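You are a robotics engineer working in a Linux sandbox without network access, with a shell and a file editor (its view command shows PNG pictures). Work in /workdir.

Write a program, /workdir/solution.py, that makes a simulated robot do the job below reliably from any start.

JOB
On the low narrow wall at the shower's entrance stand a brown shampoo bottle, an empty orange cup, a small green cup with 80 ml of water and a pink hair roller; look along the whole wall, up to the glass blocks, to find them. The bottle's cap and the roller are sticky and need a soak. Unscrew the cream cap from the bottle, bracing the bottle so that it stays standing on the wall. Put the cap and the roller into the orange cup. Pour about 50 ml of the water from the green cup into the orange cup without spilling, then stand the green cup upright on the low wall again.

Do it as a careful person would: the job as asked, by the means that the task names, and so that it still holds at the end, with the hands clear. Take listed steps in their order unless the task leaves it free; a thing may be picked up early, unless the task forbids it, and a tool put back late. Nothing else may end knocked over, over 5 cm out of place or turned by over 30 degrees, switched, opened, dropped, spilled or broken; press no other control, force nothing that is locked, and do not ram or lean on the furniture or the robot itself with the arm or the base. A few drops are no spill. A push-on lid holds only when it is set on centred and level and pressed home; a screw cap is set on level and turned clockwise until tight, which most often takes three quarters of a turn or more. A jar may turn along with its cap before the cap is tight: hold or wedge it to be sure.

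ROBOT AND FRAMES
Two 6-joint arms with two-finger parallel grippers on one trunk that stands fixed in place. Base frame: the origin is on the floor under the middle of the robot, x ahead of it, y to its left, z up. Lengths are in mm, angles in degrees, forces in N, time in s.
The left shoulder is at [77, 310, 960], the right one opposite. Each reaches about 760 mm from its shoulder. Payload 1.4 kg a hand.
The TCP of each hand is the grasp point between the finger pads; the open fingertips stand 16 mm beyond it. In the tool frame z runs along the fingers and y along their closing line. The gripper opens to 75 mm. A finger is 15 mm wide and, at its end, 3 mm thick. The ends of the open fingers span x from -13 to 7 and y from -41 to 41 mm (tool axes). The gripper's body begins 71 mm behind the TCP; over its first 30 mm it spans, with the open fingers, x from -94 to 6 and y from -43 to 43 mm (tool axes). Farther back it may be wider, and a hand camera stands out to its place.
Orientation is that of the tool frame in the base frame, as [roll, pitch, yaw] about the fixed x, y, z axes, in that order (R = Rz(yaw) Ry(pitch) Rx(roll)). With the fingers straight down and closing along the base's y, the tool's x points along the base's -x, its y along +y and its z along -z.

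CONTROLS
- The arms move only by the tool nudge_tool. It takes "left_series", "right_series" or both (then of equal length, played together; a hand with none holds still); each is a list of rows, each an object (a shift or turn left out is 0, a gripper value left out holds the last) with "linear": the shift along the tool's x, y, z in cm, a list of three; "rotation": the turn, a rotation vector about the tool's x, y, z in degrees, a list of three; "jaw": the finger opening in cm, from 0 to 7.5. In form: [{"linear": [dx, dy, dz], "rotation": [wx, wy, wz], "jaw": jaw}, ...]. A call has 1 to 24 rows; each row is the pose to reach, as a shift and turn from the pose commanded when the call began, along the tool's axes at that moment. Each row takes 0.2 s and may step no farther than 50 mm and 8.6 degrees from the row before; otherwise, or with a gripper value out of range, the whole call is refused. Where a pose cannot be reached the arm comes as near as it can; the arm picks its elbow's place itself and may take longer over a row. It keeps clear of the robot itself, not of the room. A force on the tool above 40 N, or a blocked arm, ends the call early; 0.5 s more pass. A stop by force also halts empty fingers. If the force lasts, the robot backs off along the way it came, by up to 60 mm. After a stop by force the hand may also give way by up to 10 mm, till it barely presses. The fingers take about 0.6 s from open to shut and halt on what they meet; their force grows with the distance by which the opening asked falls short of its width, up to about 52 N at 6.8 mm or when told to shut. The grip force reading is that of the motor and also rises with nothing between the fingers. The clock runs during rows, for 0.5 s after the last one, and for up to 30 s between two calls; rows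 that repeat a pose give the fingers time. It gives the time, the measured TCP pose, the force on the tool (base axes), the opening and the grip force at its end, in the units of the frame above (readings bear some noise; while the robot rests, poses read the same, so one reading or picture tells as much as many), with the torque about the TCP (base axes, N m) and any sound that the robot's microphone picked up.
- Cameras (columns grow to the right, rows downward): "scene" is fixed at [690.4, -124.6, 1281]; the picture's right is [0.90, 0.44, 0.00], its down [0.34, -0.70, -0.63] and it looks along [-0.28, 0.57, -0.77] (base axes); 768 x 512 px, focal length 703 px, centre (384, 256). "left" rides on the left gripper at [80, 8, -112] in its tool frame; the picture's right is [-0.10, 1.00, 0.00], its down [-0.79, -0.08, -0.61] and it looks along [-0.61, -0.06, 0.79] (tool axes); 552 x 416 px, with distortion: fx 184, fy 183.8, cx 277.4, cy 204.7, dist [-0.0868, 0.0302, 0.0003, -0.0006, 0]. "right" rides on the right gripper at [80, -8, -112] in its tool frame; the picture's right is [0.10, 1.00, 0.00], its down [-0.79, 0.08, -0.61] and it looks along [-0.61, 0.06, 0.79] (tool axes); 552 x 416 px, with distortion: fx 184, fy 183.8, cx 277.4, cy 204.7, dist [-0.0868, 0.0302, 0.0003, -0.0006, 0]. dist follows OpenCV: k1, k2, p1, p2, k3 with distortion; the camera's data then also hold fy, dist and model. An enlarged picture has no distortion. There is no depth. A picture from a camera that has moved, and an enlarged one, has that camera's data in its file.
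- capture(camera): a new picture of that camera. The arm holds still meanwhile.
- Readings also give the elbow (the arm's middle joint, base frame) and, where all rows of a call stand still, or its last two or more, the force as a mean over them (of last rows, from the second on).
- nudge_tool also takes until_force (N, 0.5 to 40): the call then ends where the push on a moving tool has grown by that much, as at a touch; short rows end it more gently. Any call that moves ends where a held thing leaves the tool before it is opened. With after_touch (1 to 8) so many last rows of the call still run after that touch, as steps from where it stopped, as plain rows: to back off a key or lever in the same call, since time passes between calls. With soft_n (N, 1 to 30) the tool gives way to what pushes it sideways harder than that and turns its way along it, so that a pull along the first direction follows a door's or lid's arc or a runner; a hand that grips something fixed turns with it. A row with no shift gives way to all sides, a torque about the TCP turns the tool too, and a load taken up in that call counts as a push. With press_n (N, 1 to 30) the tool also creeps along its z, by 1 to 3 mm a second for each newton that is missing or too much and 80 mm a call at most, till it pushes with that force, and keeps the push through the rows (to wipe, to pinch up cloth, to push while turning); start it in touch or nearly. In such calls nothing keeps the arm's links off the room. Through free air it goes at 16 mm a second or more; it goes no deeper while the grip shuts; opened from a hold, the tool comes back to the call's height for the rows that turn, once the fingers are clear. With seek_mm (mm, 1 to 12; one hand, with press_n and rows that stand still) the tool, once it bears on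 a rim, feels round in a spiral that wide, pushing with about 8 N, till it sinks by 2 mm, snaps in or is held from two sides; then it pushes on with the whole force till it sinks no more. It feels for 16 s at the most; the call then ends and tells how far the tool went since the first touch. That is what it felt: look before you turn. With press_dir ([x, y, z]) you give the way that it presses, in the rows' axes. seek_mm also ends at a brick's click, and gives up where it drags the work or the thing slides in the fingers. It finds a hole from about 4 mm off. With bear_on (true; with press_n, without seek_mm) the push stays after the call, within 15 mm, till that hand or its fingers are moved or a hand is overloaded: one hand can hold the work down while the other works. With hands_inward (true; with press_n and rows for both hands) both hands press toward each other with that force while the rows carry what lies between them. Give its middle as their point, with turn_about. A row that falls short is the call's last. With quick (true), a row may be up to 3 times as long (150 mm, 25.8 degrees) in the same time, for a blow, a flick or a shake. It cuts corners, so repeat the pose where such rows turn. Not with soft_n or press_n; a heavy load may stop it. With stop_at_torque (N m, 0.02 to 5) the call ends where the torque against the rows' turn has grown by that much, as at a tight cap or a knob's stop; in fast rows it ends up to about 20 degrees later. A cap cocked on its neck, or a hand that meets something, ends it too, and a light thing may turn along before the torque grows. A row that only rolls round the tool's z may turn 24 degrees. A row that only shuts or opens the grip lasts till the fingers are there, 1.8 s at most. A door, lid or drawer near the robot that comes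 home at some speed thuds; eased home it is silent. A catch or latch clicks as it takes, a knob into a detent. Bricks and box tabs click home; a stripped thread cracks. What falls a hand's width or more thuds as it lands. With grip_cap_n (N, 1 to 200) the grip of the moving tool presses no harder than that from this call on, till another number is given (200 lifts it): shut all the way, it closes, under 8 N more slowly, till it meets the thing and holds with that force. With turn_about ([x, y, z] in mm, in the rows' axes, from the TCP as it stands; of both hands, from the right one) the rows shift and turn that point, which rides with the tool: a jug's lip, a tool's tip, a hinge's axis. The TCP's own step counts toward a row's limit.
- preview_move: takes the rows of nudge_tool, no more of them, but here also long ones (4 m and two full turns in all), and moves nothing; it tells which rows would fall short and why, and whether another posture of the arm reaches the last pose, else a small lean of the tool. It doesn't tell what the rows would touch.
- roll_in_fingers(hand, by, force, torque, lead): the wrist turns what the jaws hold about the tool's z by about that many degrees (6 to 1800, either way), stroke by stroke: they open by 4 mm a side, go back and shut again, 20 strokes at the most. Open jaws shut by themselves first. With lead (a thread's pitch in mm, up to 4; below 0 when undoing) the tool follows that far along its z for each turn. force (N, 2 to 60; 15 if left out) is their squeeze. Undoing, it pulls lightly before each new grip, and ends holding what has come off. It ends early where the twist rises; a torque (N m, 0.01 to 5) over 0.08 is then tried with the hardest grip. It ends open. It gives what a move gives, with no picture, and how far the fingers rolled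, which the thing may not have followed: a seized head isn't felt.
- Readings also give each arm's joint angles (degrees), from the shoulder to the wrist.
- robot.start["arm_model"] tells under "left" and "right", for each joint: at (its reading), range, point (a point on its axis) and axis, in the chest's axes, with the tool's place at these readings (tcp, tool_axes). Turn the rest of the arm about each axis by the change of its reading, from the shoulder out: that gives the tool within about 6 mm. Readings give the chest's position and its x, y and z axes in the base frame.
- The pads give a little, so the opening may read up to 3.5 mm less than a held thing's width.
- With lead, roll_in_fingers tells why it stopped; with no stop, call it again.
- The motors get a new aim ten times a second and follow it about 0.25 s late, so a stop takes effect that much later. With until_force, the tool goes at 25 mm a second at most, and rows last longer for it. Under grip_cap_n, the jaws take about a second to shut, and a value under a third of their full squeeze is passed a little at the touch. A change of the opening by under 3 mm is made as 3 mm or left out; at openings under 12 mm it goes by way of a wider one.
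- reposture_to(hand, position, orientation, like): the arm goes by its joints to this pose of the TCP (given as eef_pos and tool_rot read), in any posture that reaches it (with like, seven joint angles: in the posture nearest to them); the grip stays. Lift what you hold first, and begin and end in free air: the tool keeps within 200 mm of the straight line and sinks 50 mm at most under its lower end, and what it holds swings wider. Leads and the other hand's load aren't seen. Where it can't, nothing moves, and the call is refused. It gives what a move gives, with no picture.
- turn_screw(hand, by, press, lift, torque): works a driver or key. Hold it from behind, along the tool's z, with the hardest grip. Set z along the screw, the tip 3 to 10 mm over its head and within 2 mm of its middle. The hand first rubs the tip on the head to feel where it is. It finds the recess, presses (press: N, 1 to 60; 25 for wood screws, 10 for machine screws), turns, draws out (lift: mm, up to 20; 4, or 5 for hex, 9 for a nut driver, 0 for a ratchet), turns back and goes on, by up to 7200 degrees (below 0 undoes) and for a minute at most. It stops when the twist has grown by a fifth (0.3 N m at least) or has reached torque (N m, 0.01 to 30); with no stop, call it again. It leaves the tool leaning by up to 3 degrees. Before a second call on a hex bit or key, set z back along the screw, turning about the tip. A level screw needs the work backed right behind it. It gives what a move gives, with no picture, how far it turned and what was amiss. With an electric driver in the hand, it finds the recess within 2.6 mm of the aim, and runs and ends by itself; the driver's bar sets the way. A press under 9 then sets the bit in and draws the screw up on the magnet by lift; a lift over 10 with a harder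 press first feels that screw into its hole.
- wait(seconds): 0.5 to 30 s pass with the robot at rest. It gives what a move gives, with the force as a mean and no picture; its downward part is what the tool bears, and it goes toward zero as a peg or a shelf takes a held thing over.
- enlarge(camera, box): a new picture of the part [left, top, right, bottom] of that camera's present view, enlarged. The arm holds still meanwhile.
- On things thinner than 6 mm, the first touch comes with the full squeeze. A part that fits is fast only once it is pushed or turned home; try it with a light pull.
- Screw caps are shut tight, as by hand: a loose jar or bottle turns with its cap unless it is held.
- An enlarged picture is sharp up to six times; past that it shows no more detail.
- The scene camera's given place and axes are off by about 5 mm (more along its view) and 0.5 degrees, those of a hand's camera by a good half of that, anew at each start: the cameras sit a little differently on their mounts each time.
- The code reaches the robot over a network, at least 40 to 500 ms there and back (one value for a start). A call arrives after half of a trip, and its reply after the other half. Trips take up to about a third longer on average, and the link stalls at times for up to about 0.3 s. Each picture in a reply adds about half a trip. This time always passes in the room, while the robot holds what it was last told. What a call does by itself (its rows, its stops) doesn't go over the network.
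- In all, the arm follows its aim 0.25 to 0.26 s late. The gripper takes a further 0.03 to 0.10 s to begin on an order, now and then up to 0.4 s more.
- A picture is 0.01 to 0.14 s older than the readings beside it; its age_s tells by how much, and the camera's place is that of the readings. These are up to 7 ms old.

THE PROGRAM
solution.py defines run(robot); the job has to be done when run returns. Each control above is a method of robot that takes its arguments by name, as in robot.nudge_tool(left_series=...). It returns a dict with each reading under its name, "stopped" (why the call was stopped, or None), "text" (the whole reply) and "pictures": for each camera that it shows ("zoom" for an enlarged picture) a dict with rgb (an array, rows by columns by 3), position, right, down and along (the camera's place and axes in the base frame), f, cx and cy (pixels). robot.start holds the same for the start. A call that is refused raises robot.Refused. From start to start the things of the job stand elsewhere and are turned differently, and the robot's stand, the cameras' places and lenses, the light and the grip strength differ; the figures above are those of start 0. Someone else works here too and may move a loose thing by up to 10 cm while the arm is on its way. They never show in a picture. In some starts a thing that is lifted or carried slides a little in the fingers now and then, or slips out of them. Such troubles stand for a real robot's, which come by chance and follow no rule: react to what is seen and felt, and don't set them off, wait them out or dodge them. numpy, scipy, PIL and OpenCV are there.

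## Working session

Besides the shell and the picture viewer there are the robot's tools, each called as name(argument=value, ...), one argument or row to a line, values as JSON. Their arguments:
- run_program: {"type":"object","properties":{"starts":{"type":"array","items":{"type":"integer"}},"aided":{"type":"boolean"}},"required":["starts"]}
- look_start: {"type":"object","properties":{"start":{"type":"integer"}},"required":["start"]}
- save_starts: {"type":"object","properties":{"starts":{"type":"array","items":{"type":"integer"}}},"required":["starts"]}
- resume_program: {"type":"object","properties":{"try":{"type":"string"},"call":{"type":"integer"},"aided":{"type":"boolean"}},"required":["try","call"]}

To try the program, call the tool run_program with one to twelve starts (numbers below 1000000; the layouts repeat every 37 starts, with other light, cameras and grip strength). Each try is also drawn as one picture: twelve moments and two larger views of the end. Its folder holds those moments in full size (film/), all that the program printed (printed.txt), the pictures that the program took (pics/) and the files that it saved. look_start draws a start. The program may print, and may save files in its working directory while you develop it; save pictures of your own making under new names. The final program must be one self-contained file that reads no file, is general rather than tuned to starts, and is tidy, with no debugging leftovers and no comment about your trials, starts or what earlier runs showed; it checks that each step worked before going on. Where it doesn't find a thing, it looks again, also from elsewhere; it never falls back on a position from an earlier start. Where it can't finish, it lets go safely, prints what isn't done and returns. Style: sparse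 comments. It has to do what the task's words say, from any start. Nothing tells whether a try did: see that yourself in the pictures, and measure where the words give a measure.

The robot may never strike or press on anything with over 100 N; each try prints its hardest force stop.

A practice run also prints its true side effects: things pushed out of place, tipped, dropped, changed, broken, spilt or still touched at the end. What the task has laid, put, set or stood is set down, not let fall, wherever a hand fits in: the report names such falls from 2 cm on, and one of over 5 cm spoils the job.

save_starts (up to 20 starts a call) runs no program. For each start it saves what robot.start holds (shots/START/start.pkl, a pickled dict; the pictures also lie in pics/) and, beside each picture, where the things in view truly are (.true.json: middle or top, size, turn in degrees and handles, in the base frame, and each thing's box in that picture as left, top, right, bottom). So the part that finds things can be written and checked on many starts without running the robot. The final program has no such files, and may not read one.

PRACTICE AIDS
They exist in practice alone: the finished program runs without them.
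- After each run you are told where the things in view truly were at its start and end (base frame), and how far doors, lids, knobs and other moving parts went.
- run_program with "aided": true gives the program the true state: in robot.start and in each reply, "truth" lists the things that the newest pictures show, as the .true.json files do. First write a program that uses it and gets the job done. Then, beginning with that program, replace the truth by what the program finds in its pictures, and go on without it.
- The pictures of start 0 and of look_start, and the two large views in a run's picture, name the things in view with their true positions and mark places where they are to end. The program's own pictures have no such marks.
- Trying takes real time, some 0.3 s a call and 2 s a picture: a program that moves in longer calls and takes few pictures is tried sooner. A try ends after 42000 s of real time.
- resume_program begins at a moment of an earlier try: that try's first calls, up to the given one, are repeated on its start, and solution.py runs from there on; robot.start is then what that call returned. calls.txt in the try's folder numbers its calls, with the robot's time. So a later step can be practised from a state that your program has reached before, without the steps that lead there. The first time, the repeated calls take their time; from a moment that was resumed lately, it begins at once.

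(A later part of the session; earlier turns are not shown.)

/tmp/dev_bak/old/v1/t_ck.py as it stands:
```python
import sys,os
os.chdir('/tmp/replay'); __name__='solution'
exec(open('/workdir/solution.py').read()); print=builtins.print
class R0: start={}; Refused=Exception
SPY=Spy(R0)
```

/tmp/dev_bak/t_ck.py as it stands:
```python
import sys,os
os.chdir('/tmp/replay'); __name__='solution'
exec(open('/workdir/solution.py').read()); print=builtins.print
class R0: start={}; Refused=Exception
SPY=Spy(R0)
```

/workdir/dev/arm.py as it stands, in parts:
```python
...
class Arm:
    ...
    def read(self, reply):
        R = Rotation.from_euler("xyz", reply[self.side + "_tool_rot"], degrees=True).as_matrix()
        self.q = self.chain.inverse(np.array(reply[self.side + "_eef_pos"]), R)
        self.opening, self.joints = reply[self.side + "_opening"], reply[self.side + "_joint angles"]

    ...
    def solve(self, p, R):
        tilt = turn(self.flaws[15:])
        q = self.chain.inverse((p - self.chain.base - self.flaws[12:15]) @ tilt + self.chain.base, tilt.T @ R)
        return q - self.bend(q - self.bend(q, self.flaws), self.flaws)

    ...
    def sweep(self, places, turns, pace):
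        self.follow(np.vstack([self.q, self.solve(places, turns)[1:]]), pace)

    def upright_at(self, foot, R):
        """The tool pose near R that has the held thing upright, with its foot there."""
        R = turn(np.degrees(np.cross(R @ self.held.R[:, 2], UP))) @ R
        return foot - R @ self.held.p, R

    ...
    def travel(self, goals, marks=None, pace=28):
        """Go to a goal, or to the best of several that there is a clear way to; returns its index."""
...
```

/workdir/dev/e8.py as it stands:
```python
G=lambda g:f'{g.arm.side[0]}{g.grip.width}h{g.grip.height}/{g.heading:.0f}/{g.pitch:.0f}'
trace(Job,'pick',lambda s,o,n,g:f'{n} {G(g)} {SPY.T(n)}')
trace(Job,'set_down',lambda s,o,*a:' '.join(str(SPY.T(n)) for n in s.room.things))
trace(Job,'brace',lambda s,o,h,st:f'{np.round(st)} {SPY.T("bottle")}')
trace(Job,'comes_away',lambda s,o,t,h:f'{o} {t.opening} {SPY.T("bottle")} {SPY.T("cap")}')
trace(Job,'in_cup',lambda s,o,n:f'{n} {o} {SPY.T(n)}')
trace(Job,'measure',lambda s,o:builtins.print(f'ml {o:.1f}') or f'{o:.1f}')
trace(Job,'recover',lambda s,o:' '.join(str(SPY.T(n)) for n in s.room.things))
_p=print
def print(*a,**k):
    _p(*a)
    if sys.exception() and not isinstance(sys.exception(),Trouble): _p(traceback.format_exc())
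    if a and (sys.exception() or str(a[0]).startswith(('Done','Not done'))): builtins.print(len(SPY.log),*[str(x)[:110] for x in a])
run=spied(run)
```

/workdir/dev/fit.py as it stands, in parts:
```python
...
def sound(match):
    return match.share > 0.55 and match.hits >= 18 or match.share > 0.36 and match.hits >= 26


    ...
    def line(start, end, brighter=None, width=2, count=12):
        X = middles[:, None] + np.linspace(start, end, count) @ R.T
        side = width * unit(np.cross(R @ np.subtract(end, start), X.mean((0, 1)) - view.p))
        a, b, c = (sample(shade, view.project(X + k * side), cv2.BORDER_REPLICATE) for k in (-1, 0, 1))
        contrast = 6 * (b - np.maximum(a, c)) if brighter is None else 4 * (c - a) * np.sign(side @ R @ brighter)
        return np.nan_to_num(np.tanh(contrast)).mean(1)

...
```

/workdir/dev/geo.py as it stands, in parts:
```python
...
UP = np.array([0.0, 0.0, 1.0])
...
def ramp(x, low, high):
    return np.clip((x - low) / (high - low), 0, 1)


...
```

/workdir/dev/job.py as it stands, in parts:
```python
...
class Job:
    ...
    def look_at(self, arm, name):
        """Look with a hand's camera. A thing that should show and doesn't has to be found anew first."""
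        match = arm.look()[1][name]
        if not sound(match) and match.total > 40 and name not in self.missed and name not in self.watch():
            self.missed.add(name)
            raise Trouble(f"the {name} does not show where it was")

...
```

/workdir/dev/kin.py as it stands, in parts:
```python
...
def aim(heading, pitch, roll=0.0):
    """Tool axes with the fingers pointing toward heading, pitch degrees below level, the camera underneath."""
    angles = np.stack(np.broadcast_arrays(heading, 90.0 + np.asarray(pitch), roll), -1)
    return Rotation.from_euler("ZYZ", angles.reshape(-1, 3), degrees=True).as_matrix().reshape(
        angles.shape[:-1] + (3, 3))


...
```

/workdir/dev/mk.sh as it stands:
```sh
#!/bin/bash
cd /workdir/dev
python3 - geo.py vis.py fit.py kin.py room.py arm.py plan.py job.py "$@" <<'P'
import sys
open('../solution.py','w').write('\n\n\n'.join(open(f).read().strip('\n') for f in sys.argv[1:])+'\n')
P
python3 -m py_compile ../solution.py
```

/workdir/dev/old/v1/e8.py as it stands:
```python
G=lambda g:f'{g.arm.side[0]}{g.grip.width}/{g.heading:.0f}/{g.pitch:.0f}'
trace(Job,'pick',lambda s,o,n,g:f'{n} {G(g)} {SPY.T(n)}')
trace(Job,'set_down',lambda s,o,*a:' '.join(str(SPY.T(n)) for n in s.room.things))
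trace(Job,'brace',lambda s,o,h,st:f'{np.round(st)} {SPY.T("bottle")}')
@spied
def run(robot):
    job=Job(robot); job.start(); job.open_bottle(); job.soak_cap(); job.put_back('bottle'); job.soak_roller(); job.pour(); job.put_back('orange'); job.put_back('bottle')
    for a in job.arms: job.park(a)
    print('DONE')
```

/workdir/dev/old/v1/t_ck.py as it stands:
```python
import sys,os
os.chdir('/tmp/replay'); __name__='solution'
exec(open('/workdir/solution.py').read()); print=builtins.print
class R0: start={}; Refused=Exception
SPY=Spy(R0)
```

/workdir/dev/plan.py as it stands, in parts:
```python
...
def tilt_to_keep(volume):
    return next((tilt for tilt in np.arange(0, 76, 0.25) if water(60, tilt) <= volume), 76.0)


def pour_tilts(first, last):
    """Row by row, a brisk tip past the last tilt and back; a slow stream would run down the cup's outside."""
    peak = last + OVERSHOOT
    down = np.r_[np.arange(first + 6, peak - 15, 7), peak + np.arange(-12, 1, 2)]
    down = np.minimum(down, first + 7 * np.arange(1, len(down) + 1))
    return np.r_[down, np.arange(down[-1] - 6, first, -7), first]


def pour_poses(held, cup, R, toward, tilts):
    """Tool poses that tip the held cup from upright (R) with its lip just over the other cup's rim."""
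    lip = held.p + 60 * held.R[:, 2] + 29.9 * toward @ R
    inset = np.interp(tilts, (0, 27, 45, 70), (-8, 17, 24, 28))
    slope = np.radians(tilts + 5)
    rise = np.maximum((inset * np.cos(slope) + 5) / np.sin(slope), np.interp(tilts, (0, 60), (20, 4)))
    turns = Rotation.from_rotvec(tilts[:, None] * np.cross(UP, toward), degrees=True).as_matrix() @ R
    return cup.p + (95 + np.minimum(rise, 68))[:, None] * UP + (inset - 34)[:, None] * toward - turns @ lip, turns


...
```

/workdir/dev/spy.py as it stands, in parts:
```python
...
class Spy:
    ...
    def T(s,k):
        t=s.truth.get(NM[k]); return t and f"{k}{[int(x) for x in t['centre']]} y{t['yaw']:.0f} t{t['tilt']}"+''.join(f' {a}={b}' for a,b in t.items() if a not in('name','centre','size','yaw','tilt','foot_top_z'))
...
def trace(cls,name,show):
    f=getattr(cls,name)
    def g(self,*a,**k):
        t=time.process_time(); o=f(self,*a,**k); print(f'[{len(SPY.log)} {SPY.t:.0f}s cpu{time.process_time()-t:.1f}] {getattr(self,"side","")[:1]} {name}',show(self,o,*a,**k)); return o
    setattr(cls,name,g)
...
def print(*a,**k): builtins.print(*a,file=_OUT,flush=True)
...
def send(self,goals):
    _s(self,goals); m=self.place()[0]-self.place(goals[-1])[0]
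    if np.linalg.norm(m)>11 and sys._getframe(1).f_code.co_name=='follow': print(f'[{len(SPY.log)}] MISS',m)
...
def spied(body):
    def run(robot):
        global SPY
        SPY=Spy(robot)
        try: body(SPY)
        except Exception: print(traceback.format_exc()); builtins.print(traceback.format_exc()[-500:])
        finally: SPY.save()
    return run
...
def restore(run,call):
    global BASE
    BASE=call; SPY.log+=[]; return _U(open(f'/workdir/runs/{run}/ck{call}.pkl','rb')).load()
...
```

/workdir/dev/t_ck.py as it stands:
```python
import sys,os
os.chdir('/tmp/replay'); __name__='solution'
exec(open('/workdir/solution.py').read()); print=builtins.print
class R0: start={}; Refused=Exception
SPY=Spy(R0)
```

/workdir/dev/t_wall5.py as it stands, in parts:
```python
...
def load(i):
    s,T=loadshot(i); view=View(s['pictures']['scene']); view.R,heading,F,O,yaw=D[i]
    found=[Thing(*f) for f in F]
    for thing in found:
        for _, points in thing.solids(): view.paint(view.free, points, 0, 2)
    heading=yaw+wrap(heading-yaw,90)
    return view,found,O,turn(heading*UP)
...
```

```bash
cd /workdir/dev; cat ../runs/055_start88/printed.txt | cut -c1-600 | tail -30; awk '/CK 293/,0' ../runs/055_start88/trace.txt | cut -c1-260; sed -n 330,350p ../runs/055_start88/calls.txt; ls ../runs/055_start88/pics | tail -40; cat pic.py
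```

```text
ml 62.1
ml 12.4
372 Done.
CK 293 after put_in
[295 526s cpu0.1] l travel q [-53.  60. 104.  18.  -1.  78.] err [0.06, -0.11, -0.14, 0.66, -0.29, 0.08]
[296 526s] l look o0.98/86 g0.66/27 b0.00/0 vague 1.5 jump [-0.2 -0.1 -0.2 -0.1  0.1  0. ] things 1.3 0.0 0.0
[297 526s cpu0.5]  in_cup roller True roller[356, 101, 504] y7 t15
[300 537s cpu0.1] l travel q [ -1. -19. 116.  56.   6.  51.] err [-0.02, -0.63, 0.26, -0.28, 0.34, -0.09]
[301 537s cpu0.2]  survey unseen  moved 
[302 537s cpu0.9]  measure 62.1
[303 543s cpu0.0] l jaw (75,) 74.9
[306 551s cpu0.1] l travel q [-14.  51. 116.  16.   1. -53.] err [0.1, 0.34, -0.32, -0.31, -0.04, 0.04]
[307 551s cpu0.3]  survey unseen  moved 
[308 551s] l look o0.92/61 g0.90/56 b0.39/12 vague 1.8 jump [-1.2 -1.5  0.3 -0.2  0.1 -0. ] things 0.4 1.1 0.0
[310 556s cpu0.1] l travel q [-14.  79. 101.   3.   1. -53.] err [0.12, 0.03, 0.08, -0.29, 0.04, -0.23]
[311 556s cpu0.2]  survey unseen  moved 
[314 561s cpu0.0] l line [348.5 195.5 527. ] miss [ 0.8 -0.6  0.8  0.1 -0.2  0.1]
[315 561s] l look o0.94/103 g0.85/84 b0.53/40 vague 1.3 jump [-1.1 -0.4  0.6 -0.1  0.  -0. ] things 0.6 0.6 1.2
[318 566s cpu0.0] l line [349.2 195.4 497. ] miss [-1.1  0.8 -0.4  0.2  0.3  0. ]
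[319 566s] l look o0.83/82 g0.78/82 b0.48/39 vague 1.2 jump [ 0.1 -0.2 -0.3 -0.1 -0.1  0. ] things 0.4 0.2 0.3
[322 572s cpu0.0] l line [349.2 195.2 472. ] miss [-0.8 -0.3 -0.4  0.1 -0.2  0.1]
[323 572s] l look o0.88/64 g0.67/70 b0.41/24 vague 1.1 jump [-0.4  0.1  1.6 -0.   0.   0. ] things 1.1 0.8 0.0
[326 576s cpu0.0] l line [350.  195.1 472. ] miss [-0.4 -0.1 -0.3  0.1 -0.3 -0. ]
[327 578s cpu0.0] l jaw (0, 32) 55.0
[330 583s cpu0.0] l line [350.7 195.8 477.5] miss [ 0.5 -0.5 -0.2  0.  -0.4 -0. ]
[331 583s] l look held 0.66/95 [ 1.3  0.4 30.2] [ -0.1  -0.1 -57.3] o0.84/64 b0.49/34 vague 1.1 jump [-0.2 -0.4  0.3  0.   0.   0.1] things 0.9 1.5
CK 331 after pick
[331 583s cpu2.8]  pick green l57h32/40/90 green[346, 196, 476] y-174 t0
[334 594s cpu0.2] l travel q [-19.  87.  75.  21.   1. -58.] err [-0.12, 0.1, -0.37, 0.16, 0.32, -0.25]
[335 594s cpu0.3]  survey unseen  moved 
[336 594s] l look held 0.63/92 [ 1.4  0.5 30.2] [ -0.1  -0.2 -57.3] o1.00/78 b0.61/51 vague 1.4 jump [ 0.6 -0.2 -1.4  0.1 -0.1 -0.1] things 1.6 2.4
[339 603s cpu0.3]  survey unseen  moved 
[340 603s] l look held 0.60/90 [ 1.4  0.4 29.9] [ -0.7  -0.4 -57.3] o0.77/63 b0.67/61 vague 1.2 jump [-0.7 -0.6 -0.9 -0.1  0.1 -0. ] things 0.2 1.5
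[341 605s cpu0.0] l line [403.1 133.4 558.9] miss [ 0.  -0.3 -0.  -0.2  0.4 -0.1]
[346 618s] l look held 0.56/81 [ 1.7  0.5 29.6] [ -0.5  -0.1 -57.3] o0.98/80 b0.62/54 vague 1.2 jump [ 0.6  0.4  0.4  0.1 -0.1 -0. ] things 0.4 1.2
[349 627s cpu0.3] l travel q [-14.  88.  91.   4.   1. -53.] err [-0.02, -0.04, -0.14, -0.13, -0.12, 0.14]
[350 627s cpu0.2]  survey unseen  moved 
[351 627s] l look held 0.64/94 [ 1.3  0.7 29.7] [ -0.4  -0.2 -57.3] o0.77/68 b0.60/53 vague 1.3 jump [-0.5  0.2 -0.   0.1  0.   0. ] things 0.3 1.1
[356 636s cpu0.1] l line [359.  191.4 475.7] miss [-0.4  0.1 -0.2 -0.1  0.   0. ]
[357 636s] l look held 0.64/89 [ 2.   0.3 29.5] [ -0.3  -0.6 -57.3] o0.72/55 b0.59/46 vague 1.2 jump [-0.4 -0.7  1.8 -0.2  0.  -0.1] things 0.8 1.8
[358 638s cpu0.0] l line [359.1 192.4 475.5] miss [ 0.2 -1.2 -0.8 -0.  -0.2 -0.2]
[359 639s cpu0.0] l line [359.1 192.4 471.5] miss [-1.   0.1 -0.2  0.1  0.  -0.1]
[360 641s cpu0.0] l line [359.1 192.4 467.5] miss [ 0.6 -0.1  3.9  0.1  0.8  0.2]
[361 644s cpu0.0] l relax by withdraw
[362 645s cpu0.0] l jaw (75,) 75.0
[365 648s] l look o0.88/97 b0.55/45 g0.89/91 vague 1.1 jump [ 0.1  0.3 -1.7  0.1 -0.1  0. ] things 0.5 0.8 1.2
CK 366 after set_down
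[366 648s cpu1.4]  set_down orange[354, 97, 488] y105 t0 bottle[358, 401, 521] y-90 t0 green[356, 193, 470] y-169 t0
[369 660s cpu0.1] l travel q [ 23. -29. 122.  61.  -5. -48.] err [0.18, -0.53, 0.4, -0.81, -0.23, 0.25]
[370 660s cpu0.2]  survey unseen  moved 
[371 660s cpu0.8]  measure 12.4
[372 660s cpu0.2]  survey unseen  moved 
Done.
330 582.9 s nudge_tool
331 583.2 s enlarge
332 584.2 s preview_move
333 589.2 s nudge_tool
334 594.2 s nudge_tool
335 594.5 s enlarge
336 595.2 s enlarge
337 599.2 s nudge_tool
338 602.6 s nudge_tool
339 602.8 s enlarge
340 603.5 s enlarge
341 605.4 s nudge_tool
342 605.7 s preview_move
343 610.4 s nudge_tool
344 614.0 s nudge_tool
345 617.6 s nudge_tool
346 618.0 s enlarge
347 619.7 s preview_move
348 623.5 s nudge_tool
349 627.4 s nudge_tool
350 627.7 s enlarge
352_zoom.json
352_zoom.png
353_zoom.json
353_zoom.png
356_zoom.json
356_zoom.png
360_zoom.json
360_zoom.png
364_zoom.json
364_zoom.png
368_zoom.json
368_zoom.png
377_zoom.json
377_zoom.png
381_zoom.json
381_zoom.png
382_zoom.json
382_zoom.png
385_zoom.json
385_zoom.png
386_zoom.json
386_zoom.png
393_zoom.json
393_zoom.png
397_zoom.json
397_zoom.png
398_zoom.json
398_zoom.png
404_zoom.json
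404_zoom.png
413_zoom.json
413_zoom.png
414_zoom.json
414_zoom.png
418_zoom.json
418_zoom.png
419_zoom.json
419_zoom.png
420_zoom.json
420_zoom.png
import pickle,sys,cv2,numpy as np
d=sys.argv[1]; import glob; d=glob.glob('/workdir/runs/'+d+'*')[0]
start,log=pickle.load(open(d+'/log.pkl','rb')); ims=[]
for a in sys.argv[2:]:
    n,*box=map(int,a.split(','))
    p=list(log[n-1][2]['pictures'].values())[0]; im=cv2.imdecode(p['rgb'],1)[...,::-1]
    if box: im=im[box[1]:box[3],box[0]:box[2]]
    ims.append(cv2.resize(im,None,fx=400/im.shape[0],fy=400/im.shape[0],interpolation=cv2.INTER_CUBIC))
cv2.imwrite('/tmp/p.png',np.hstack(ims))
```

View /workdir/runs/055_start88/film.png

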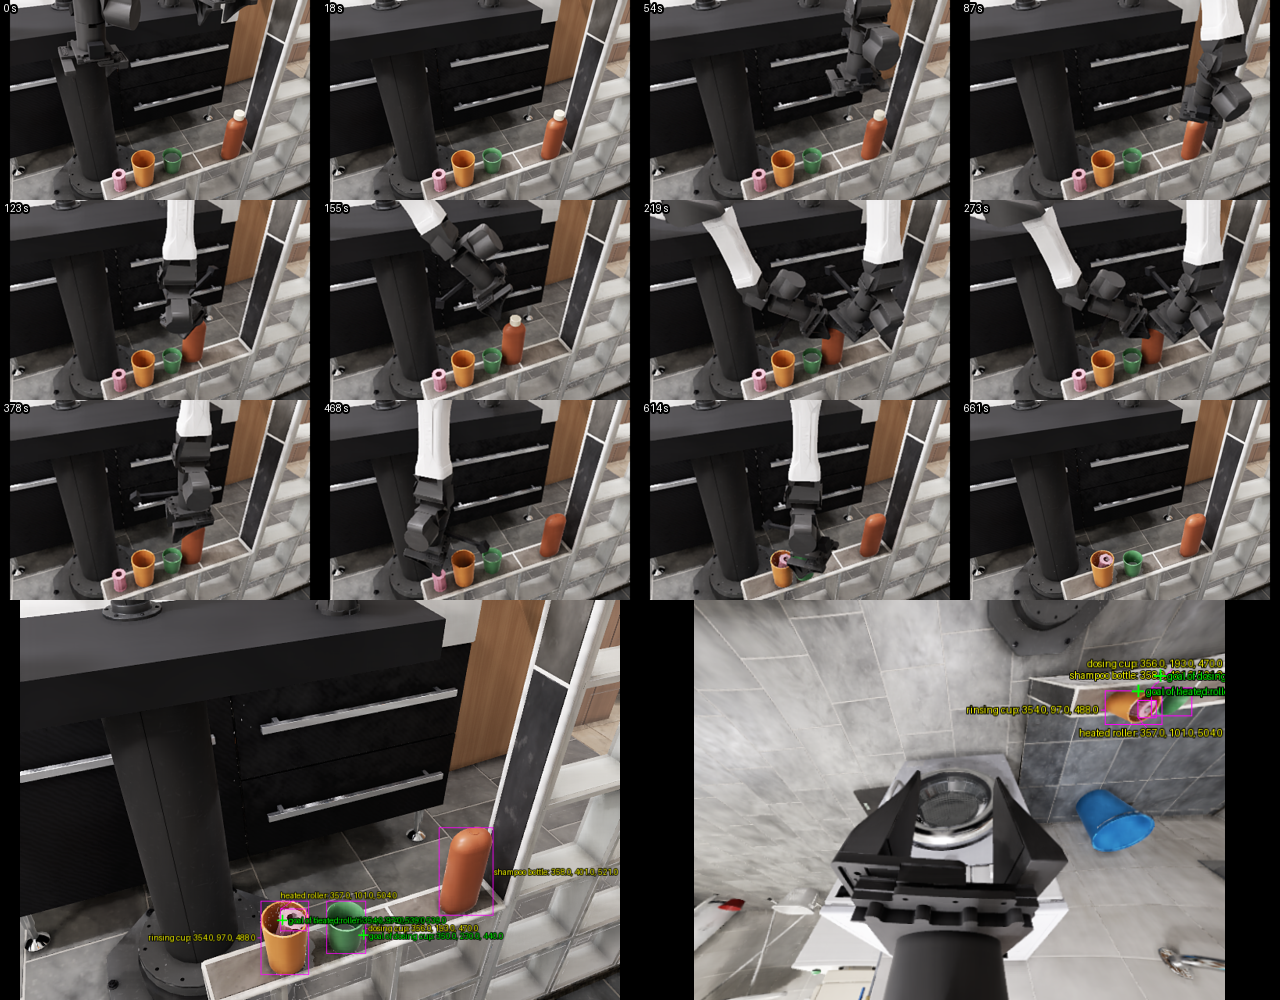

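```bash
cd /workdir/dev; python3 - <<'P'
import pickle,cv2,numpy as np
s,log=pickle.load(open('/workdir/runs/055_start88/log.pkl','rb'))
for n in 296,335,339,340,346:
    p=list(log[n-1][2]['pictures'].values())[0]; print(n,cv2.imdecode(p['rgb'],1).shape)
for n in range(341,347):
    o=log[n-1][2]; print(n,log[n-1][0],o.get('t'),o.get('left_eef_pos'),o.get('left_tool_rot'),o.get('left_opening'))
for n in 296,297,336,340,346,351,372:
    print(n,[ (t['name'],t['centre'],t['yaw'],t['tilt'],{k:v for k,v in t.items() if k not in('name','centre','size','yaw','tilt','foot_top_z')}) for t in log[n-1][2].get('truth',[])])
P
python3 pic.py 055_start88 297 339 340
```

```text
296 (417, 552, 3)
335 (512, 768, 3)
339 (512, 768, 3)
340 (417, 552, 3)
346 (417, 552, 3)
341 nudge_tool 605.4 [401.4, 136.0, 558.7] [176.6, 28.3, -142.8] 54.1
342 preview_move None None None None
343 nudge_tool 610.4 [403.8, 135.6, 560.5] [177.0, 29.7, -142.6] 54.1
344 nudge_tool 614.0 [410.0, 142.0, 544.7] [177.4, 15.0, -141.4] 54.1
345 nudge_tool 617.6 [411.6, 145.5, 525.2] [177.2, 0.5, -141.1] 54.1
346 enlarge None None None NoneTraceback (most recent call last):
  File "<stdin>", line 8, in <module>
KeyError: 'centre'
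```

View /tmp/p.png

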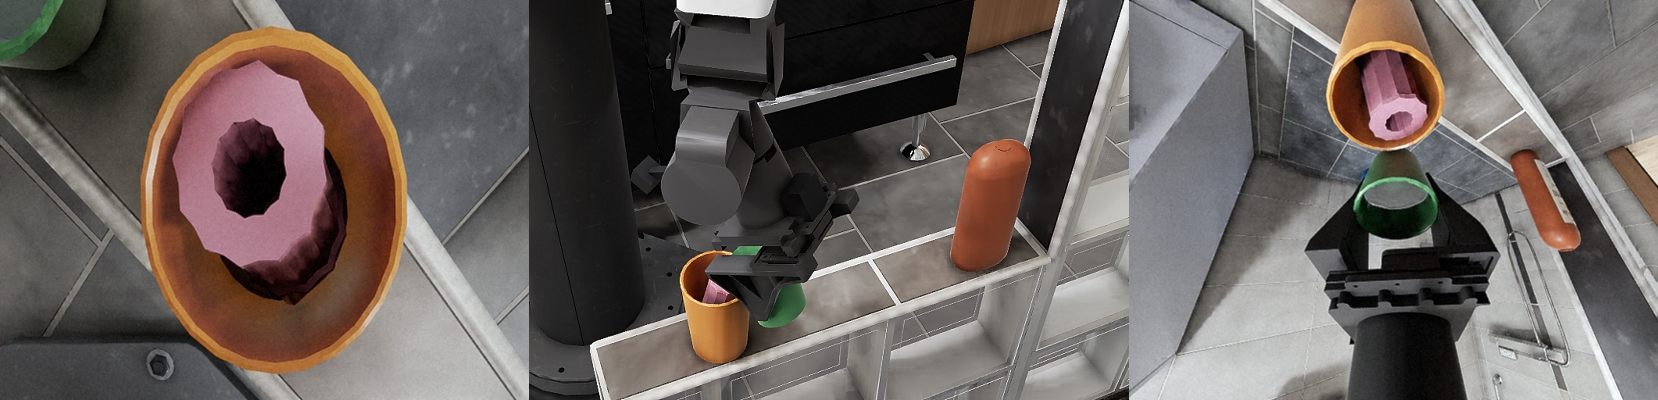

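```bash
cd /workdir/dev; cat > e22.py <<'P'
def body(robot):
    job=restore('055_start88',331); arm=job.left; self=job
    for a in job.arms: a.read(robot.start)
    first, last = tilt_to_keep(62.1) - 11, tilt_to_keep(12.1)
    heading,way,place=40,180,np.array([350,195,440.])
    toward=aim(heading + way, 0)[:, 2]; side=np.cross(UP,toward)
    def poses(tilts):
        R = arm.upright_at(place, aim(heading, 90))[1]
        p,R=pour_poses(arm.held, self.room.things["orange"], R, toward, np.array(tilts))
        return p+ramp(np.array(tilts),0,20)[:,None]*(OFF[0]*toward+OFF[1]*side+OFF[2]*UP),R
    arm.travel(arm.solve(*poses([0]))[0], pace=12)
    self.look_at(arm, "orange")
    arm.sweep(*poses(np.linspace(0, first, 12)), pace=10)
    for _ in range(4):
        self.look_at(arm, "orange")
        p, R = (part[0] for part in poses([first]))
        settled = sound(arm.held_match) and np.linalg.norm(p - arm.place()[0]) < 4
        arm.line(p, R, within=1)
        if settled: break
    path = arm.solve(*poses(pour_tilts(first, last)))
    builtins.print(first,last,pour_tilts(first,last),self.room.things['orange'].p)
    arm.send(path)
    robot.wait(seconds=1)
    robot.enlarge(camera='left',box=[180,0,380,150])
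OFF=(0,0,0)
run=spied(body)
P
./mk.sh spy.py e8.py e22.py; python3 - <<'P'
import pickle,cv2,numpy as np
s,log=pickle.load(open('/workdir/runs/055_start88/log.pkl','rb'))
for n in 297,340,372:
    print(n,[ t for t in log[n-1][2].get('truth',[])])
P
grep -n "SHAPES\|SIZES" vis.py fit.py | head; sed -n '/^SIZES/,/^class/p' fit.py vis.py | head -70
```

```text
297 [{'name': 'shampoo bottle', 'centre': [358.0, 401.0, 521.0], 'size': [68.0, 41.0, 162.0], 'yaw': -90.0, 'tilt': 0, 'foot_top_z': [440.0, 602.0]}, {'name': 'shampoo bottle cap', 'centre': [352.0, 90.0, 460.0], 'size': [31.0, 31.0, 22.0], 'yaw': -98.0, 'tilt': 90, 'foot_top_z': [438.0, 482.0]}, {'name': 'rinsing cup', 'centre': [354.0, 97.0, 488.0], 'size': [68.0, 66.0, 95.0], 'yaw': 105.0, 'tilt': 0, 'foot_top_z': [440.0, 535.0]}, {'name': 'heated roller', 'centre': [356.0, 101.0, 504.0], 'size': [38.0, 36.0, 60.0], 'yaw': 7.0, 'tilt': 15, 'foot_top_z': [469.0, 539.0]}, {'name': 'dosing cup', 'centre': [345.0, 196.0, 470.0], 'size': [60.0, 58.0, 60.0], 'yaw': -174.0, 'tilt': 0, 'foot_top_z': [440.0, 500.0]}, {'name': 'shower ledge', 'top': [350.0, 230.0, 440.0], 'size': [72.0, 440.0], 'yaw': 0.0}, {'name': 'washing machine program dial', 'centre': [675.0, -425.0, 776.0], 'handles': [[673.0, -425.0, 776.0]], 'moves': 'turns', 'axis': [1.0, 0.0, 0.0], 'pivot': [685.0, -425.0, 776.0], 'now': -0.0, 'shut_open': [0.0, 315.0]}]
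340 [{'name': 'shampoo bottle', 'centre': [358.0, 401.0, 521.0], 'size': [68.0, 41.0, 162.0], 'yaw': -90.0, 'tilt': 0, 'foot_top_z': [440.0, 602.0]}, {'name': 'shampoo bottle cap', 'centre': [352.0, 90.0, 460.0], 'size': [31.0, 31.0, 22.0], 'yaw': -98.0, 'tilt': 90, 'foot_top_z': [438.0, 482.0]}, {'name': 'rinsing cup', 'centre': [354.0, 97.0, 488.0], 'size': [68.0, 66.0, 95.0], 'yaw': 105.0, 'tilt': 0, 'foot_top_z': [440.0, 535.0]}, {'name': 'heated roller', 'centre': [356.0, 101.0, 504.0], 'size': [38.0, 36.0, 60.0], 'yaw': 7.0, 'tilt': 15, 'foot_top_z': [469.0, 539.0]}, {'name': 'dosing cup', 'centre': [397.0, 133.0, 558.0], 'size': [60.0, 58.0, 60.0], 'yaw': -172.0, 'tilt': 27, 'foot_top_z': [513.0, 604.0]}, {'name': 'shower ledge', 'top': [350.0, 230.0, 440.0], 'size': [72.0, 440.0], 'yaw': 0.0}, {'name': 'washing machine program dial', 'centre': [675.0, -425.0, 776.0], 'handles': [[673.0, -425.0, 776.0]], 'moves': 'turns', 'axis': [1.0, 0.0, 0.0], 'pivot': [685.0, -425.0, 776.0], 'now': -0.0, 'shut_open': [0.0, 315.0]}]
372 [{'name': 'shampoo bottle', 'centre': [358.0, 401.0, 521.0], 'size': [68.0, 41.0, 162.0], 'yaw': -90.0, 'tilt': 0, 'foot_top_z': [440.0, 602.0]}, {'name': 'shampoo bottle cap', 'centre': [352.0, 90.0, 460.0], 'size': [31.0, 31.0, 22.0], 'yaw': -98.0, 'tilt': 90, 'foot_top_z': [438.0, 482.0]}, {'name': 'rinsing cup', 'centre': [354.0, 97.0, 488.0], 'size': [68.0, 66.0, 95.0], 'yaw': 105.0, 'tilt': 0, 'foot_top_z': [440.0, 535.0]}, {'name': 'heated roller', 'centre': [357.0, 101.0, 504.0], 'size': [38.0, 36.0, 60.0], 'yaw': 7.0, 'tilt': 15, 'foot_top_z': [469.0, 539.0]}, {'name': 'dosing cup', 'centre': [356.0, 193.0, 470.0], 'size': [60.0, 58.0, 60.0], 'yaw': -169.0, 'tilt': 0, 'foot_top_z': [440.0, 500.0]}, {'name': 'shower ledge', 'top': [350.0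, 230.0, 440.0], 'size': [72.0, 440.0], 'yaw': 0.0}, {'name': 'washing machine program dial', 'centre': [675.0, -425.0, 776.0], 'handles': [[673.0, -425.0, 776.0]], 'moves': 'turns', 'axis': [1.0, 0.0, 0.0], 'pivot': [685.0, -425.0, 776.0], 'now': -0.0, 'shut_open': [0.0, 315.0]}]
vis.py:8:SHAPES = {
vis.py:21:SIZES = {"orange": ("orange", 27.9, 34, 95), "green": ("green", 24.5, 29.9, 60), "roller": ("pink", 17.5, 19.2, 60),
vis.py:38:        self.name, self.parts = name, list(parts or SHAPES[name])
vis.py:59:        _, narrow, wide, height = SIZES[self.name]
fit.py:63:    colour, narrow, wide, height = SIZES[name]
SIZES = {"orange": ("orange", 27.9, 34, 95), "green": ("green", 24.5, 29.9, 60), "roller": ("pink", 17.5, 19.2, 60),
         "bottle": ("brown", 20.7, 34, 158), "cap": ("cream", 15.5, 15.5, 20.8)}

# Hue, hue tolerance, saturation ramp, and a channel mix that drops at the outline.
COLOURS = {
    "orange": (28, 11, (0.3, 0.5), (1, 0, -1)),
    "brown": (13, 8, (0.3, 0.5), (1, -0.6, -0.4)),
    "green": (130, 25, (0.18, 0.32), (-0.6, 1, -0.4)),
    "rim": (130, 25, (0.18, 0.32), (-0.6, 1, -0.4)),
    "pink": (322, 30, (0.05, 0.11), (0.55, -1, 0.45)),
    "cream": (52, 30, (0.005, 0.025), (0.3, 0.5, 0)),
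    "dark": (0, 180, (-2, -1), (-0.3, -0.5, -0.2)),
}


class Thing:
```

resume_program(
  try="055_start88",
  call=331,
  aided=true,
)

```text
start 88: the program ran to its end; ended at 615 s after 15 calls; force stops 0; side effects: spilled 5 ml or g; dosing cup is still touched; something was spilt; picture: runs/056_start88/film.png
truly, at the start (base frame, mm): shampoo bottle middle [369.0, 398.0, 521.0], turned -87.0 degrees; shampoo bottle cap middle [369.0, 398.0, 615.0], turned -87.0 degrees; rinsing cup middle [354.0, 100.0, 488.0], turned 102.0 degrees; heated roller middle [352.0, 26.0, 470.0], turned 1.0 degrees; dosing cup middle [345.0, 196.0, 470.0], turned -174.0 degrees; shower ledge top [350.0, 230.0, 440.0], turned 0.0 degrees
truly, at the end (base frame, mm): shampoo bottle middle [358.0, 401.0, 521.0], turned -90.0 degrees; shampoo bottle cap middle [352.0, 89.0, 460.0], turned -97.0 degrees; rinsing cup middle [354.0, 97.0, 488.0], turned 105.0 degrees; heated roller middle [357.0, 101.0, 504.0], turned 7.0 degrees; dosing cup middle [400.0, 133.0, 560.0], turned -172.0 degrees; shower ledge top [350.0, 230.0, 440.0], turned 0.0 degrees; washing machine program dial middle [675.0, -425.0, 776.0], turned to -0.0 degrees (shut 0.0, open 315.0)
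truly, parts that move: washing machine program dial turns from 0 (shut) to 315 (open) degrees: -0 at the start, -0 to -0 on the way, -0 at the end; washing machine soap drawer slides from 0 (shut) to 200 (open) mm: 0 at the start, 0 to 0 on the way, 0 at the end; washing machine power button slides from 0 (shut) to 2 (open) mm: -0 at the start, -0 to -0 on the way, -0 at the end
27.75 70.0 [33.8 40.8 47.8 54.8 62.8 66.  68.  70.  72.  74.  76.  70.  63.  56.  49.  42.  35.  28.  27.8] [359.   96.6 440. ]
```

```bash
cd /workdir/dev; sed -i 's/^OFF=.*/OFF=(13,0,0)/' e22.py; ./mk.sh spy.py e8.py e22.py; ls ../runs | tail -3
```

```text
055_start92
055_start94
056_start88
```

resume_program(
  try="055_start88",
  call=331,
  aided=true,
)

```text
start 88: the program ran to its end; ended at 635 s after 33 calls; force stops 0; side effects: dosing cup is still touched; picture: runs/057_start88/film.png
truly, at the start (base frame, mm): shampoo bottle middle [369.0, 398.0, 521.0], turned -87.0 degrees; shampoo bottle cap middle [369.0, 398.0, 615.0], turned -87.0 degrees; rinsing cup middle [354.0, 100.0, 488.0], turned 102.0 degrees; heated roller middle [352.0, 26.0, 470.0], turned 1.0 degrees; dosing cup middle [345.0, 196.0, 470.0], turned -174.0 degrees; shower ledge top [350.0, 230.0, 440.0], turned 0.0 degrees
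truly, at the end (base frame, mm): shampoo bottle middle [358.0, 401.0, 521.0], turned -90.0 degrees; rinsing cup middle [326.0, 74.0, 488.0], turned 108.0 degrees; heated roller middle [327.0, 79.0, 504.0], turned 12.0 degrees; dosing cup middle [363.0, 106.0, 559.0], turned -178.0 degrees; shower ledge top [350.0, 230.0, 440.0], turned 0.0 degrees
27.75 70.0 [33.8 40.8 47.8 54.8 62.8 66.  68.  70.  72.  74.  76.  70.  63.  56.  49.  42.  35.  28.  27.8] [337.3  82.6 440. ]
```

```bash
cd /workdir/dev; cut -c1-220 ../runs/057_start88/trace.txt; cut -c1-220 ../runs/056_start88/trace.txt;  python3 - <<'P'
import pickle,cv2,numpy as np
for r in '056','057':
  s,log=pickle.load(open(f'/workdir/runs/{r}_start88/log.pkl','rb'))
  for n,(nm,kw,o) in enumerate(log,1):
    if o.get('pictures'): print(r,n,nm,[(t['name'][:7],t['centre'],t['tilt']) for t in o.get('truth',[]) if t['name'] in('rinsing cup','dosing cup','heated roller')])
P
```

```text
[3 594s cpu0.5] l travel q [-19.  87.  75.  21.   1. -58.] err [-0.08, 0.12, -0.43, 0.6, 0.24, 0.09]
[4 594s] l look held 0.61/87 [ 1.5  0.6 30.1] [  0.   -0.2 -57.3] o1.00/81 b0.60/50 vague 1.4 jump [ 0.8 -0.2 -1.5  0.1 -0.1 -0.1] things 1.6 2.4
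[7 602s] l look held 0.59/86 [ 1.4  0.3 30.7] [ -0.5  -0.3 -57.3] o0.17/16 b0.67/58 vague 1.3 jump [ 0.2  0.3 -0.6 -0.1  0.1  0. ] things 0.0 2.7
[8 602s cpu0.2]  survey unseen  moved 
[12 608s cpu0.2] l line [387.2 122.9 559.7] miss [ 0.4 -0.2 -0.3 -0.2 -0.3  0. ]
[13 608s] l look held 0.60/91 [ 1.7  0.4 30.4] [ -0.6  -0.1 -57.3] o0.30/26 b0.69/59 vague 1.2 jump [ 0.7  0.6 -0.1  0.  -0.   0. ] things 0.0 1.1
[14 608s cpu0.3]  survey unseen  moved 
[19 616s cpu0.3] l line [382.9 120.2 559.6] miss [-0.4 -1.1 -0.2 -0.1 -0.  -0.3]
[20 616s] l look held 0.56/85 [ 1.5  0.  30.4] [ -0.3  -0.2 -57.3] o0.18/16 b0.71/59 vague 1.1 jump [ 0.7  0.8  0.1  0.  -0.  -0. ] things 0.0 0.6
[21 616s cpu0.2]  survey unseen  moved 
[26 624s cpu0.2] l line [377.3 116.5 559.4] miss [-0.9 -0.3 -0.1 -0.1  0.4 -0.3]
[27 624s] l look held 0.57/81 [ 1.3  0.  30.4] [ -0.4   0.  -57.3] o0.22/20 b0.69/56 vague 1.1 jump [ 0.7  0.5  0.1 -0.  -0.1  0. ] things 0.0 1.4
[28 624s cpu0.2]  survey unseen  moved 
[30 628s cpu0.1] l line [371.7 111.5 559.4] miss [-0.5 -0.3 -0.1  0.2  0.  -0.2]
[3 594s cpu0.3] l travel q [-19.  87.  75.  21.   1. -58.] err [-0.18, 0.03, -0.1, 0.35, 0.44, -0.32]
[4 594s] l look held 0.63/94 [ 1.6  0.3 30. ] [ -0.3  -0.3 -57.3] o1.00/81 b0.60/52 vague 1.3 jump [ 1.   0.2 -1.3  0.2 -0.1 -0.1] things 1.8 1.7
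[7 602s] l look held 0.61/89 [ 1.4  0.6 29.9] [ -0.6  -0.2 -57.3] o0.77/65 b0.70/64 vague 1.2 jump [-0.7 -0.7 -1.1 -0.1  0.1 -0. ] things 0.1 1.8
[12 608s cpu0.2] l line [403.9 133.6 558.9] miss [ 0.9 -0.5  0.2  0.1 -0.  -0. ]
056 4 enlarge [('rinsing', [354.0, 97.0, 488.0], 0), ('heated ', [356.0, 101.0, 504.0], 15), ('dosing ', [411.0, 143.0, 524.0], 0)]
056 7 enlarge [('rinsing', [354.0, 97.0, 488.0], 0), ('heated ', [356.0, 101.0, 504.0], 15), ('dosing ', [395.0, 133.0, 558.0], 27)]
056 15 enlarge [('rinsing', [354.0, 97.0, 488.0], 0), ('heated ', [357.0, 101.0, 504.0], 16), ('dosing ', [400.0, 133.0, 560.0], 28)]
057 4 enlarge [('rinsing', [354.0, 97.0, 488.0], 0), ('heated ', [356.0, 101.0, 504.0], 15), ('dosing ', [411.0, 143.0, 524.0], 0)]
057 7 enlarge [('rinsing', [348.0, 93.0, 488.0], 0), ('heated ', [350.0, 97.0, 504.0], 15), ('dosing ', [388.0, 125.0, 558.0], 27)]
057 8 enlarge [('rinsing', [348.0, 93.0, 488.0], 0), ('heated ', [350.0, 97.0, 504.0], 15), ('dosing ', [388.0, 125.0, 558.0], 27)]
057 13 enlarge [('rinsing', [344.0, 90.0, 488.0], 0), ('heated ', [345.0, 95.0, 504.0], 15), ('dosing ', [382.0, 123.0, 559.0], 28)]
057 14 enlarge [('rinsing', [344.0, 90.0, 488.0], 0), ('heated ', [345.0, 95.0, 504.0], 15), ('dosing ', [382.0, 123.0, 559.0], 28)]
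057 20 enlarge [('rinsing', [338.0, 86.0, 488.0], 0), ('heated ', [340.0, 91.0, 504.0], 15), ('dosing ', [376.0, 118.0, 559.0], 28)]
057 21 enlarge [('rinsing', [338.0, 86.0, 488.0], 0), ('heated ', [340.0, 91.0, 504.0], 15), ('dosing ', [376.0, 118.0, 559.0], 28)]
057 27 enlarge [('rinsing', [333.0, 82.0, 488.0], 0), ('heated ', [334.0, 86.0, 504.0], 15), ('dosing ', [369.0, 115.0, 559.0], 27)]
057 28 enlarge [('rinsing', [333.0, 82.0, 488.0], 0), ('heated ', [334.0, 86.0, 504.0], 15), ('dosing ', [369.0, 115.0, 559.0], 27)]
057 33 enlarge [('rinsing', [326.0, 74.0, 488.0], 0), ('heated ', [327.0, 79.0, 504.0], 14), ('dosing ', [363.0, 106.0, 559.0], 28)]
```

```bash
cd /workdir/dev; python3 - <<'P'
s=open('e22.py').read()
s=s.replace("return p+ramp(np.array(tilts),0,20)[:,None]*(OFF[0]*toward+OFF[1]*side+OFF[2]*UP),R","return p+ramp(np.array(tilts),0,20)[:,None]*(SIDE*side+HIGH*UP),R")
s=s.replace("OFF=(13,0,0)",'''def pour_poses(held, cup, R, toward, tilts):
    lip = held.p + 60 * held.R[:, 2] + 29.9 * toward @ R
    inset = np.interp(tilts, (0, 27, 45, 70), INSET)
    slope = np.radians(tilts + 5)
    rise = np.maximum((inset * np.cos(slope) + 5) / np.sin(slope), np.interp(tilts, (0, 60), (20, 4)))
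    turns = Rotation.from_rotvec(tilts[:, None] * np.cross(UP, toward), degrees=True).as_matrix() @ R
    return cup.p + (95 + np.minimum(rise, 68))[:, None] * UP + (inset - 34)[:, None] * toward - turns @ lip, turns
INSET,SIDE,HIGH=(-8,13,16,18),0,0''')
open('e22.py','w').write(s)
P
./mk.sh spy.py e8.py e22.py; grep -h "in_cup roller" ../runs/0[45]*/trace.txt | awk '{print $(NF-2),$NF}' | sort | uniq -c
```

```text
     28 497] t0
      1 497] t1
      5 497] t4
      3 497] t5
      6 497] t6
      3 497] t7
      2 497] t8
      1 504] t13
      1 504] t14
      1 504] t15
      2 505] t13
      1 505] t4
```

resume_program(
  try="055_start88",
  call=331,
  aided=true,
)

```text
start 88: the program ran to its end; ended at 611 s after 11 calls; force stops 0; side effects: dosing cup is still touched; picture: runs/058_start88/film.png
truly, at the start (base frame, mm): shampoo bottle middle [369.0, 398.0, 521.0], turned -87.0 degrees; shampoo bottle cap middle [369.0, 398.0, 615.0], turned -87.0 degrees; rinsing cup middle [354.0, 100.0, 488.0], turned 102.0 degrees; heated roller middle [352.0, 26.0, 470.0], turned 1.0 degrees; dosing cup middle [345.0, 196.0, 470.0], turned -174.0 degrees; shower ledge top [350.0, 230.0, 440.0], turned 0.0 degrees
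truly, at the end (base frame, mm): shampoo bottle middle [358.0, 401.0, 521.0], turned -90.0 degrees; rinsing cup middle [354.0, 97.0, 488.0], turned 105.0 degrees; heated roller middle [356.0, 101.0, 504.0], turned 7.0 degrees; dosing cup middle [404.0, 135.0, 555.0], turned -178.0 degrees; shower ledge top [350.0, 230.0, 440.0], turned 0.0 degrees
27.75 70.0 [33.8 40.8 47.8 54.8 62.8 66.  68.  70.  72.  74.  76.  70.  63.  56.  49.  42.  35.  28.  27.8] [358.8  96.3 440. ]
```

```bash
cd /workdir/dev; sed -i 's/^INSET,SIDE,HIGH=.*/INSET,SIDE,HIGH=(-8,15,20,23),0,0/' e22.py; ./mk.sh spy.py e8.py e22.py
```

```text
(no output)
```

resume_program(
  try="055_start88",
  call=331,
)

```text
start 88: the program ran to its end; ended at 614 s after 13 calls; force stops 0; side effects: spilled 6 ml or g; dosing cup is still touched; something was spilt; picture: runs/059_start88/film.png
truly, at the start (base frame, mm): shampoo bottle middle [369.0, 398.0, 521.0], turned -87.0 degrees; shampoo bottle cap middle [369.0, 398.0, 615.0], turned -87.0 degrees; rinsing cup middle [354.0, 100.0, 488.0], turned 102.0 degrees; heated roller middle [352.0, 26.0, 470.0], turned 1.0 degrees; dosing cup middle [345.0, 196.0, 470.0], turned -174.0 degrees; shower ledge top [350.0, 230.0, 440.0], turned 0.0 degrees
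truly, at the end (base frame, mm): shampoo bottle middle [358.0, 401.0, 521.0], turned -90.0 degrees; rinsing cup middle [354.0, 97.0, 488.0], turned 105.0 degrees; heated roller middle [357.0, 101.0, 504.0], turned 7.0 degrees; dosing cup middle [401.0, 132.0, 556.0], turned -178.0 degrees; shower ledge top [350.0, 230.0, 440.0], turned 0.0 degrees
27.75 70.0 [33.8 40.8 47.8 54.8 62.8 66.  68.  70.  72.  74.  76.  70.  63.  56.  49.  42.  35.  28.  27.8] [358.7  96.2 440. ]
```

```bash
cd /workdir/runs; stat -c '%w %y %n' 05[6-9]_*/solution.py 05[6-9]_*/film.png 05[6-9]_*/trace.txt; uptime
```

```text
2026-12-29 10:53:18.754774132 +0000 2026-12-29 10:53:18.757967674 +0000 056_start88/solution.py
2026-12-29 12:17:17.590547844 +0000 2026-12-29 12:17:17.594400942 +0000 057_start88/solution.py
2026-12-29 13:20:25.290377743 +0000 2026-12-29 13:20:25.291891655 +0000 058_start88/solution.py
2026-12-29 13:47:58.102303517 +0000 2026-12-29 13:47:58.105856373 +0000 059_start88/solution.py
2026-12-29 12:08:12.802572310 +0000 1970-01-01 00:00:00.000000000 +0000 056_start88/film.png
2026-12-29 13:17:22.726385941 +0000 1970-01-01 00:00:00.000000000 +0000 057_start88/film.png
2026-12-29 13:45:58.234308900 +0000 1970-01-01 00:00:00.000000000 +0000 058_start88/film.png
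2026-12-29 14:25:46.466201647 +0000 1970-01-01 00:00:00.000000000 +0000 059_start88/film.png
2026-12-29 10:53:19.918774080 +0000 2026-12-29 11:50:12.770620813 +0000 056_start88/trace.txt
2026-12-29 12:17:18.850547787 +0000 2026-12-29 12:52:01.990454236 +0000 057_start88/trace.txt
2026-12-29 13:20:26.334377696 +0000 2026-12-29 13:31:06.910348928 +0000 058_start88/trace.txt
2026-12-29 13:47:59.766303442 +0000 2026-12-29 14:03:40.358261201 +0000 059_start88/trace.txt
 14:35:30 up  7:16,  0 users,  load average: 0.19, 0.09, 0.02
```

```bash
cd /workdir/dev; cat > t_hi.py <<'P'
exec(open('t_ck.py').read())
import glob,re
out=[]
for f in sorted(glob.glob('/workdir/runs/0[45]*/trace.txt')):
    run=f.split('/')[-2]; tr=open(f).read()
    m=re.findall(r'\[(\d+) \d+s cpu[\d.]+\]  in_cup roller True',tr)
    if not m or not os.path.exists(f.replace('trace.txt','log.pkl')): continue
    try: s,log=pickle.load(open(f.replace('trace.txt','log.pkl'),'rb'))
    except Exception as e: print(run,e); continue
    n=int(m[-1]); T={t['name']:t for t in log[n-1][2].get('truth',[])}
    if 'heated roller' not in T: continue
    cup=np.array(T['rinsing cup']['centre']); r=T['heated roller']; c=T.get('shampoo bottle cap')
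    # cap just before release
    k=re.findall(r'CK (\d+) after put_in',tr); k0=int(k[0]); pre=None
    for i in range(k0-1,k0-14,-1):
        t={t['name']:t for t in log[i][2].get('truth',[])}
        if 'shampoo bottle cap' in t and 'rinsing cup' in t and t['shampoo bottle cap']['centre'][2]>480: pre=(np.array(t['shampoo bottle cap']['centre'])-t['rinsing cup']['centre'],t['shampoo bottle cap']['tilt']); break
    print(run,n,'roller',np.array(r['centre'])-cup,r['tilt'],r['foot_top_z'],'cap',c and (np.array(c['centre'])-cup,c['tilt']),'pre',pre,re.findall(r'pick green (\S+)',tr)[-1:],flush=True)
    out.append((run,log[n-1][2]['pictures'],log[n-2][2]['pictures'],T))
pickle.dump(out,open('/tmp/hi.pkl','wb'))
P
mkdir -p /tmp/replay; timeout 500 python3 t_hi.py
```

```text
055_start102 326 roller [4. 5. 9.] 8 [464.0, 531.0] cap (array([ -5.,  -6., -30.]), 8) pre (array([-7., -2., 45.]), 0) ['l57h32/30/90']
055_start107 448 roller [-9. -4. 17.] 4 [474.0, 536.0] cap (array([  8.,  -3., -28.]), 90) pre (array([-6.,  5., 41.]), 0) ['r57h39/10/90']
055_start74 457 roller [4. 6. 9.] 0 [467.0, 527.0] cap (array([  8.,   1., -32.]), 0) pre (array([-5.,  4., 43.]), 1) ['l57h32/290/40']
055_start86 417 roller [1. 7. 9.] 0 [467.0, 527.0] cap (array([ -7.,  -1., -32.]), 0) pre (array([-3., -8., 43.]), 1) ['l57h39/60/90']
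055_start88 297 roller [ 2.  4. 16.] 15 [469.0, 539.0] cap (array([ -2.,  -7., -28.]), 90) pre (array([-2., -6., 52.]), 1) ['l57h32/40/90']
055_start90 369 roller [-1. -4.  9.] 0 [467.0, 527.0] cap (array([ -3.,  -9., -32.]), 0) pre (array([-7., -3., 33.]), 1) ['r57h32/0/70']
055_start91 367 roller [-2.  1.  9.] 0 [467.0, 527.0] cap (array([  1.,  -7., -32.]), 0) pre (array([ 3., -9., 39.]), 1) ['l57h46/300/30']
055_start92 354 roller [4. 3. 9.] 0 [467.0, 527.0] cap (array([  5.,   8., -32.]), 0) pre (array([-7.,  1., 40.]), 1) ['r57h32/320/90']
055_start94 418 roller [-1. -8.  9.] 5 [465.0, 529.0] cap (array([ -1.,   7., -32.]), 0) pre (array([-8.,  1., 40.]), 1) ['r57h32/80/90']
```

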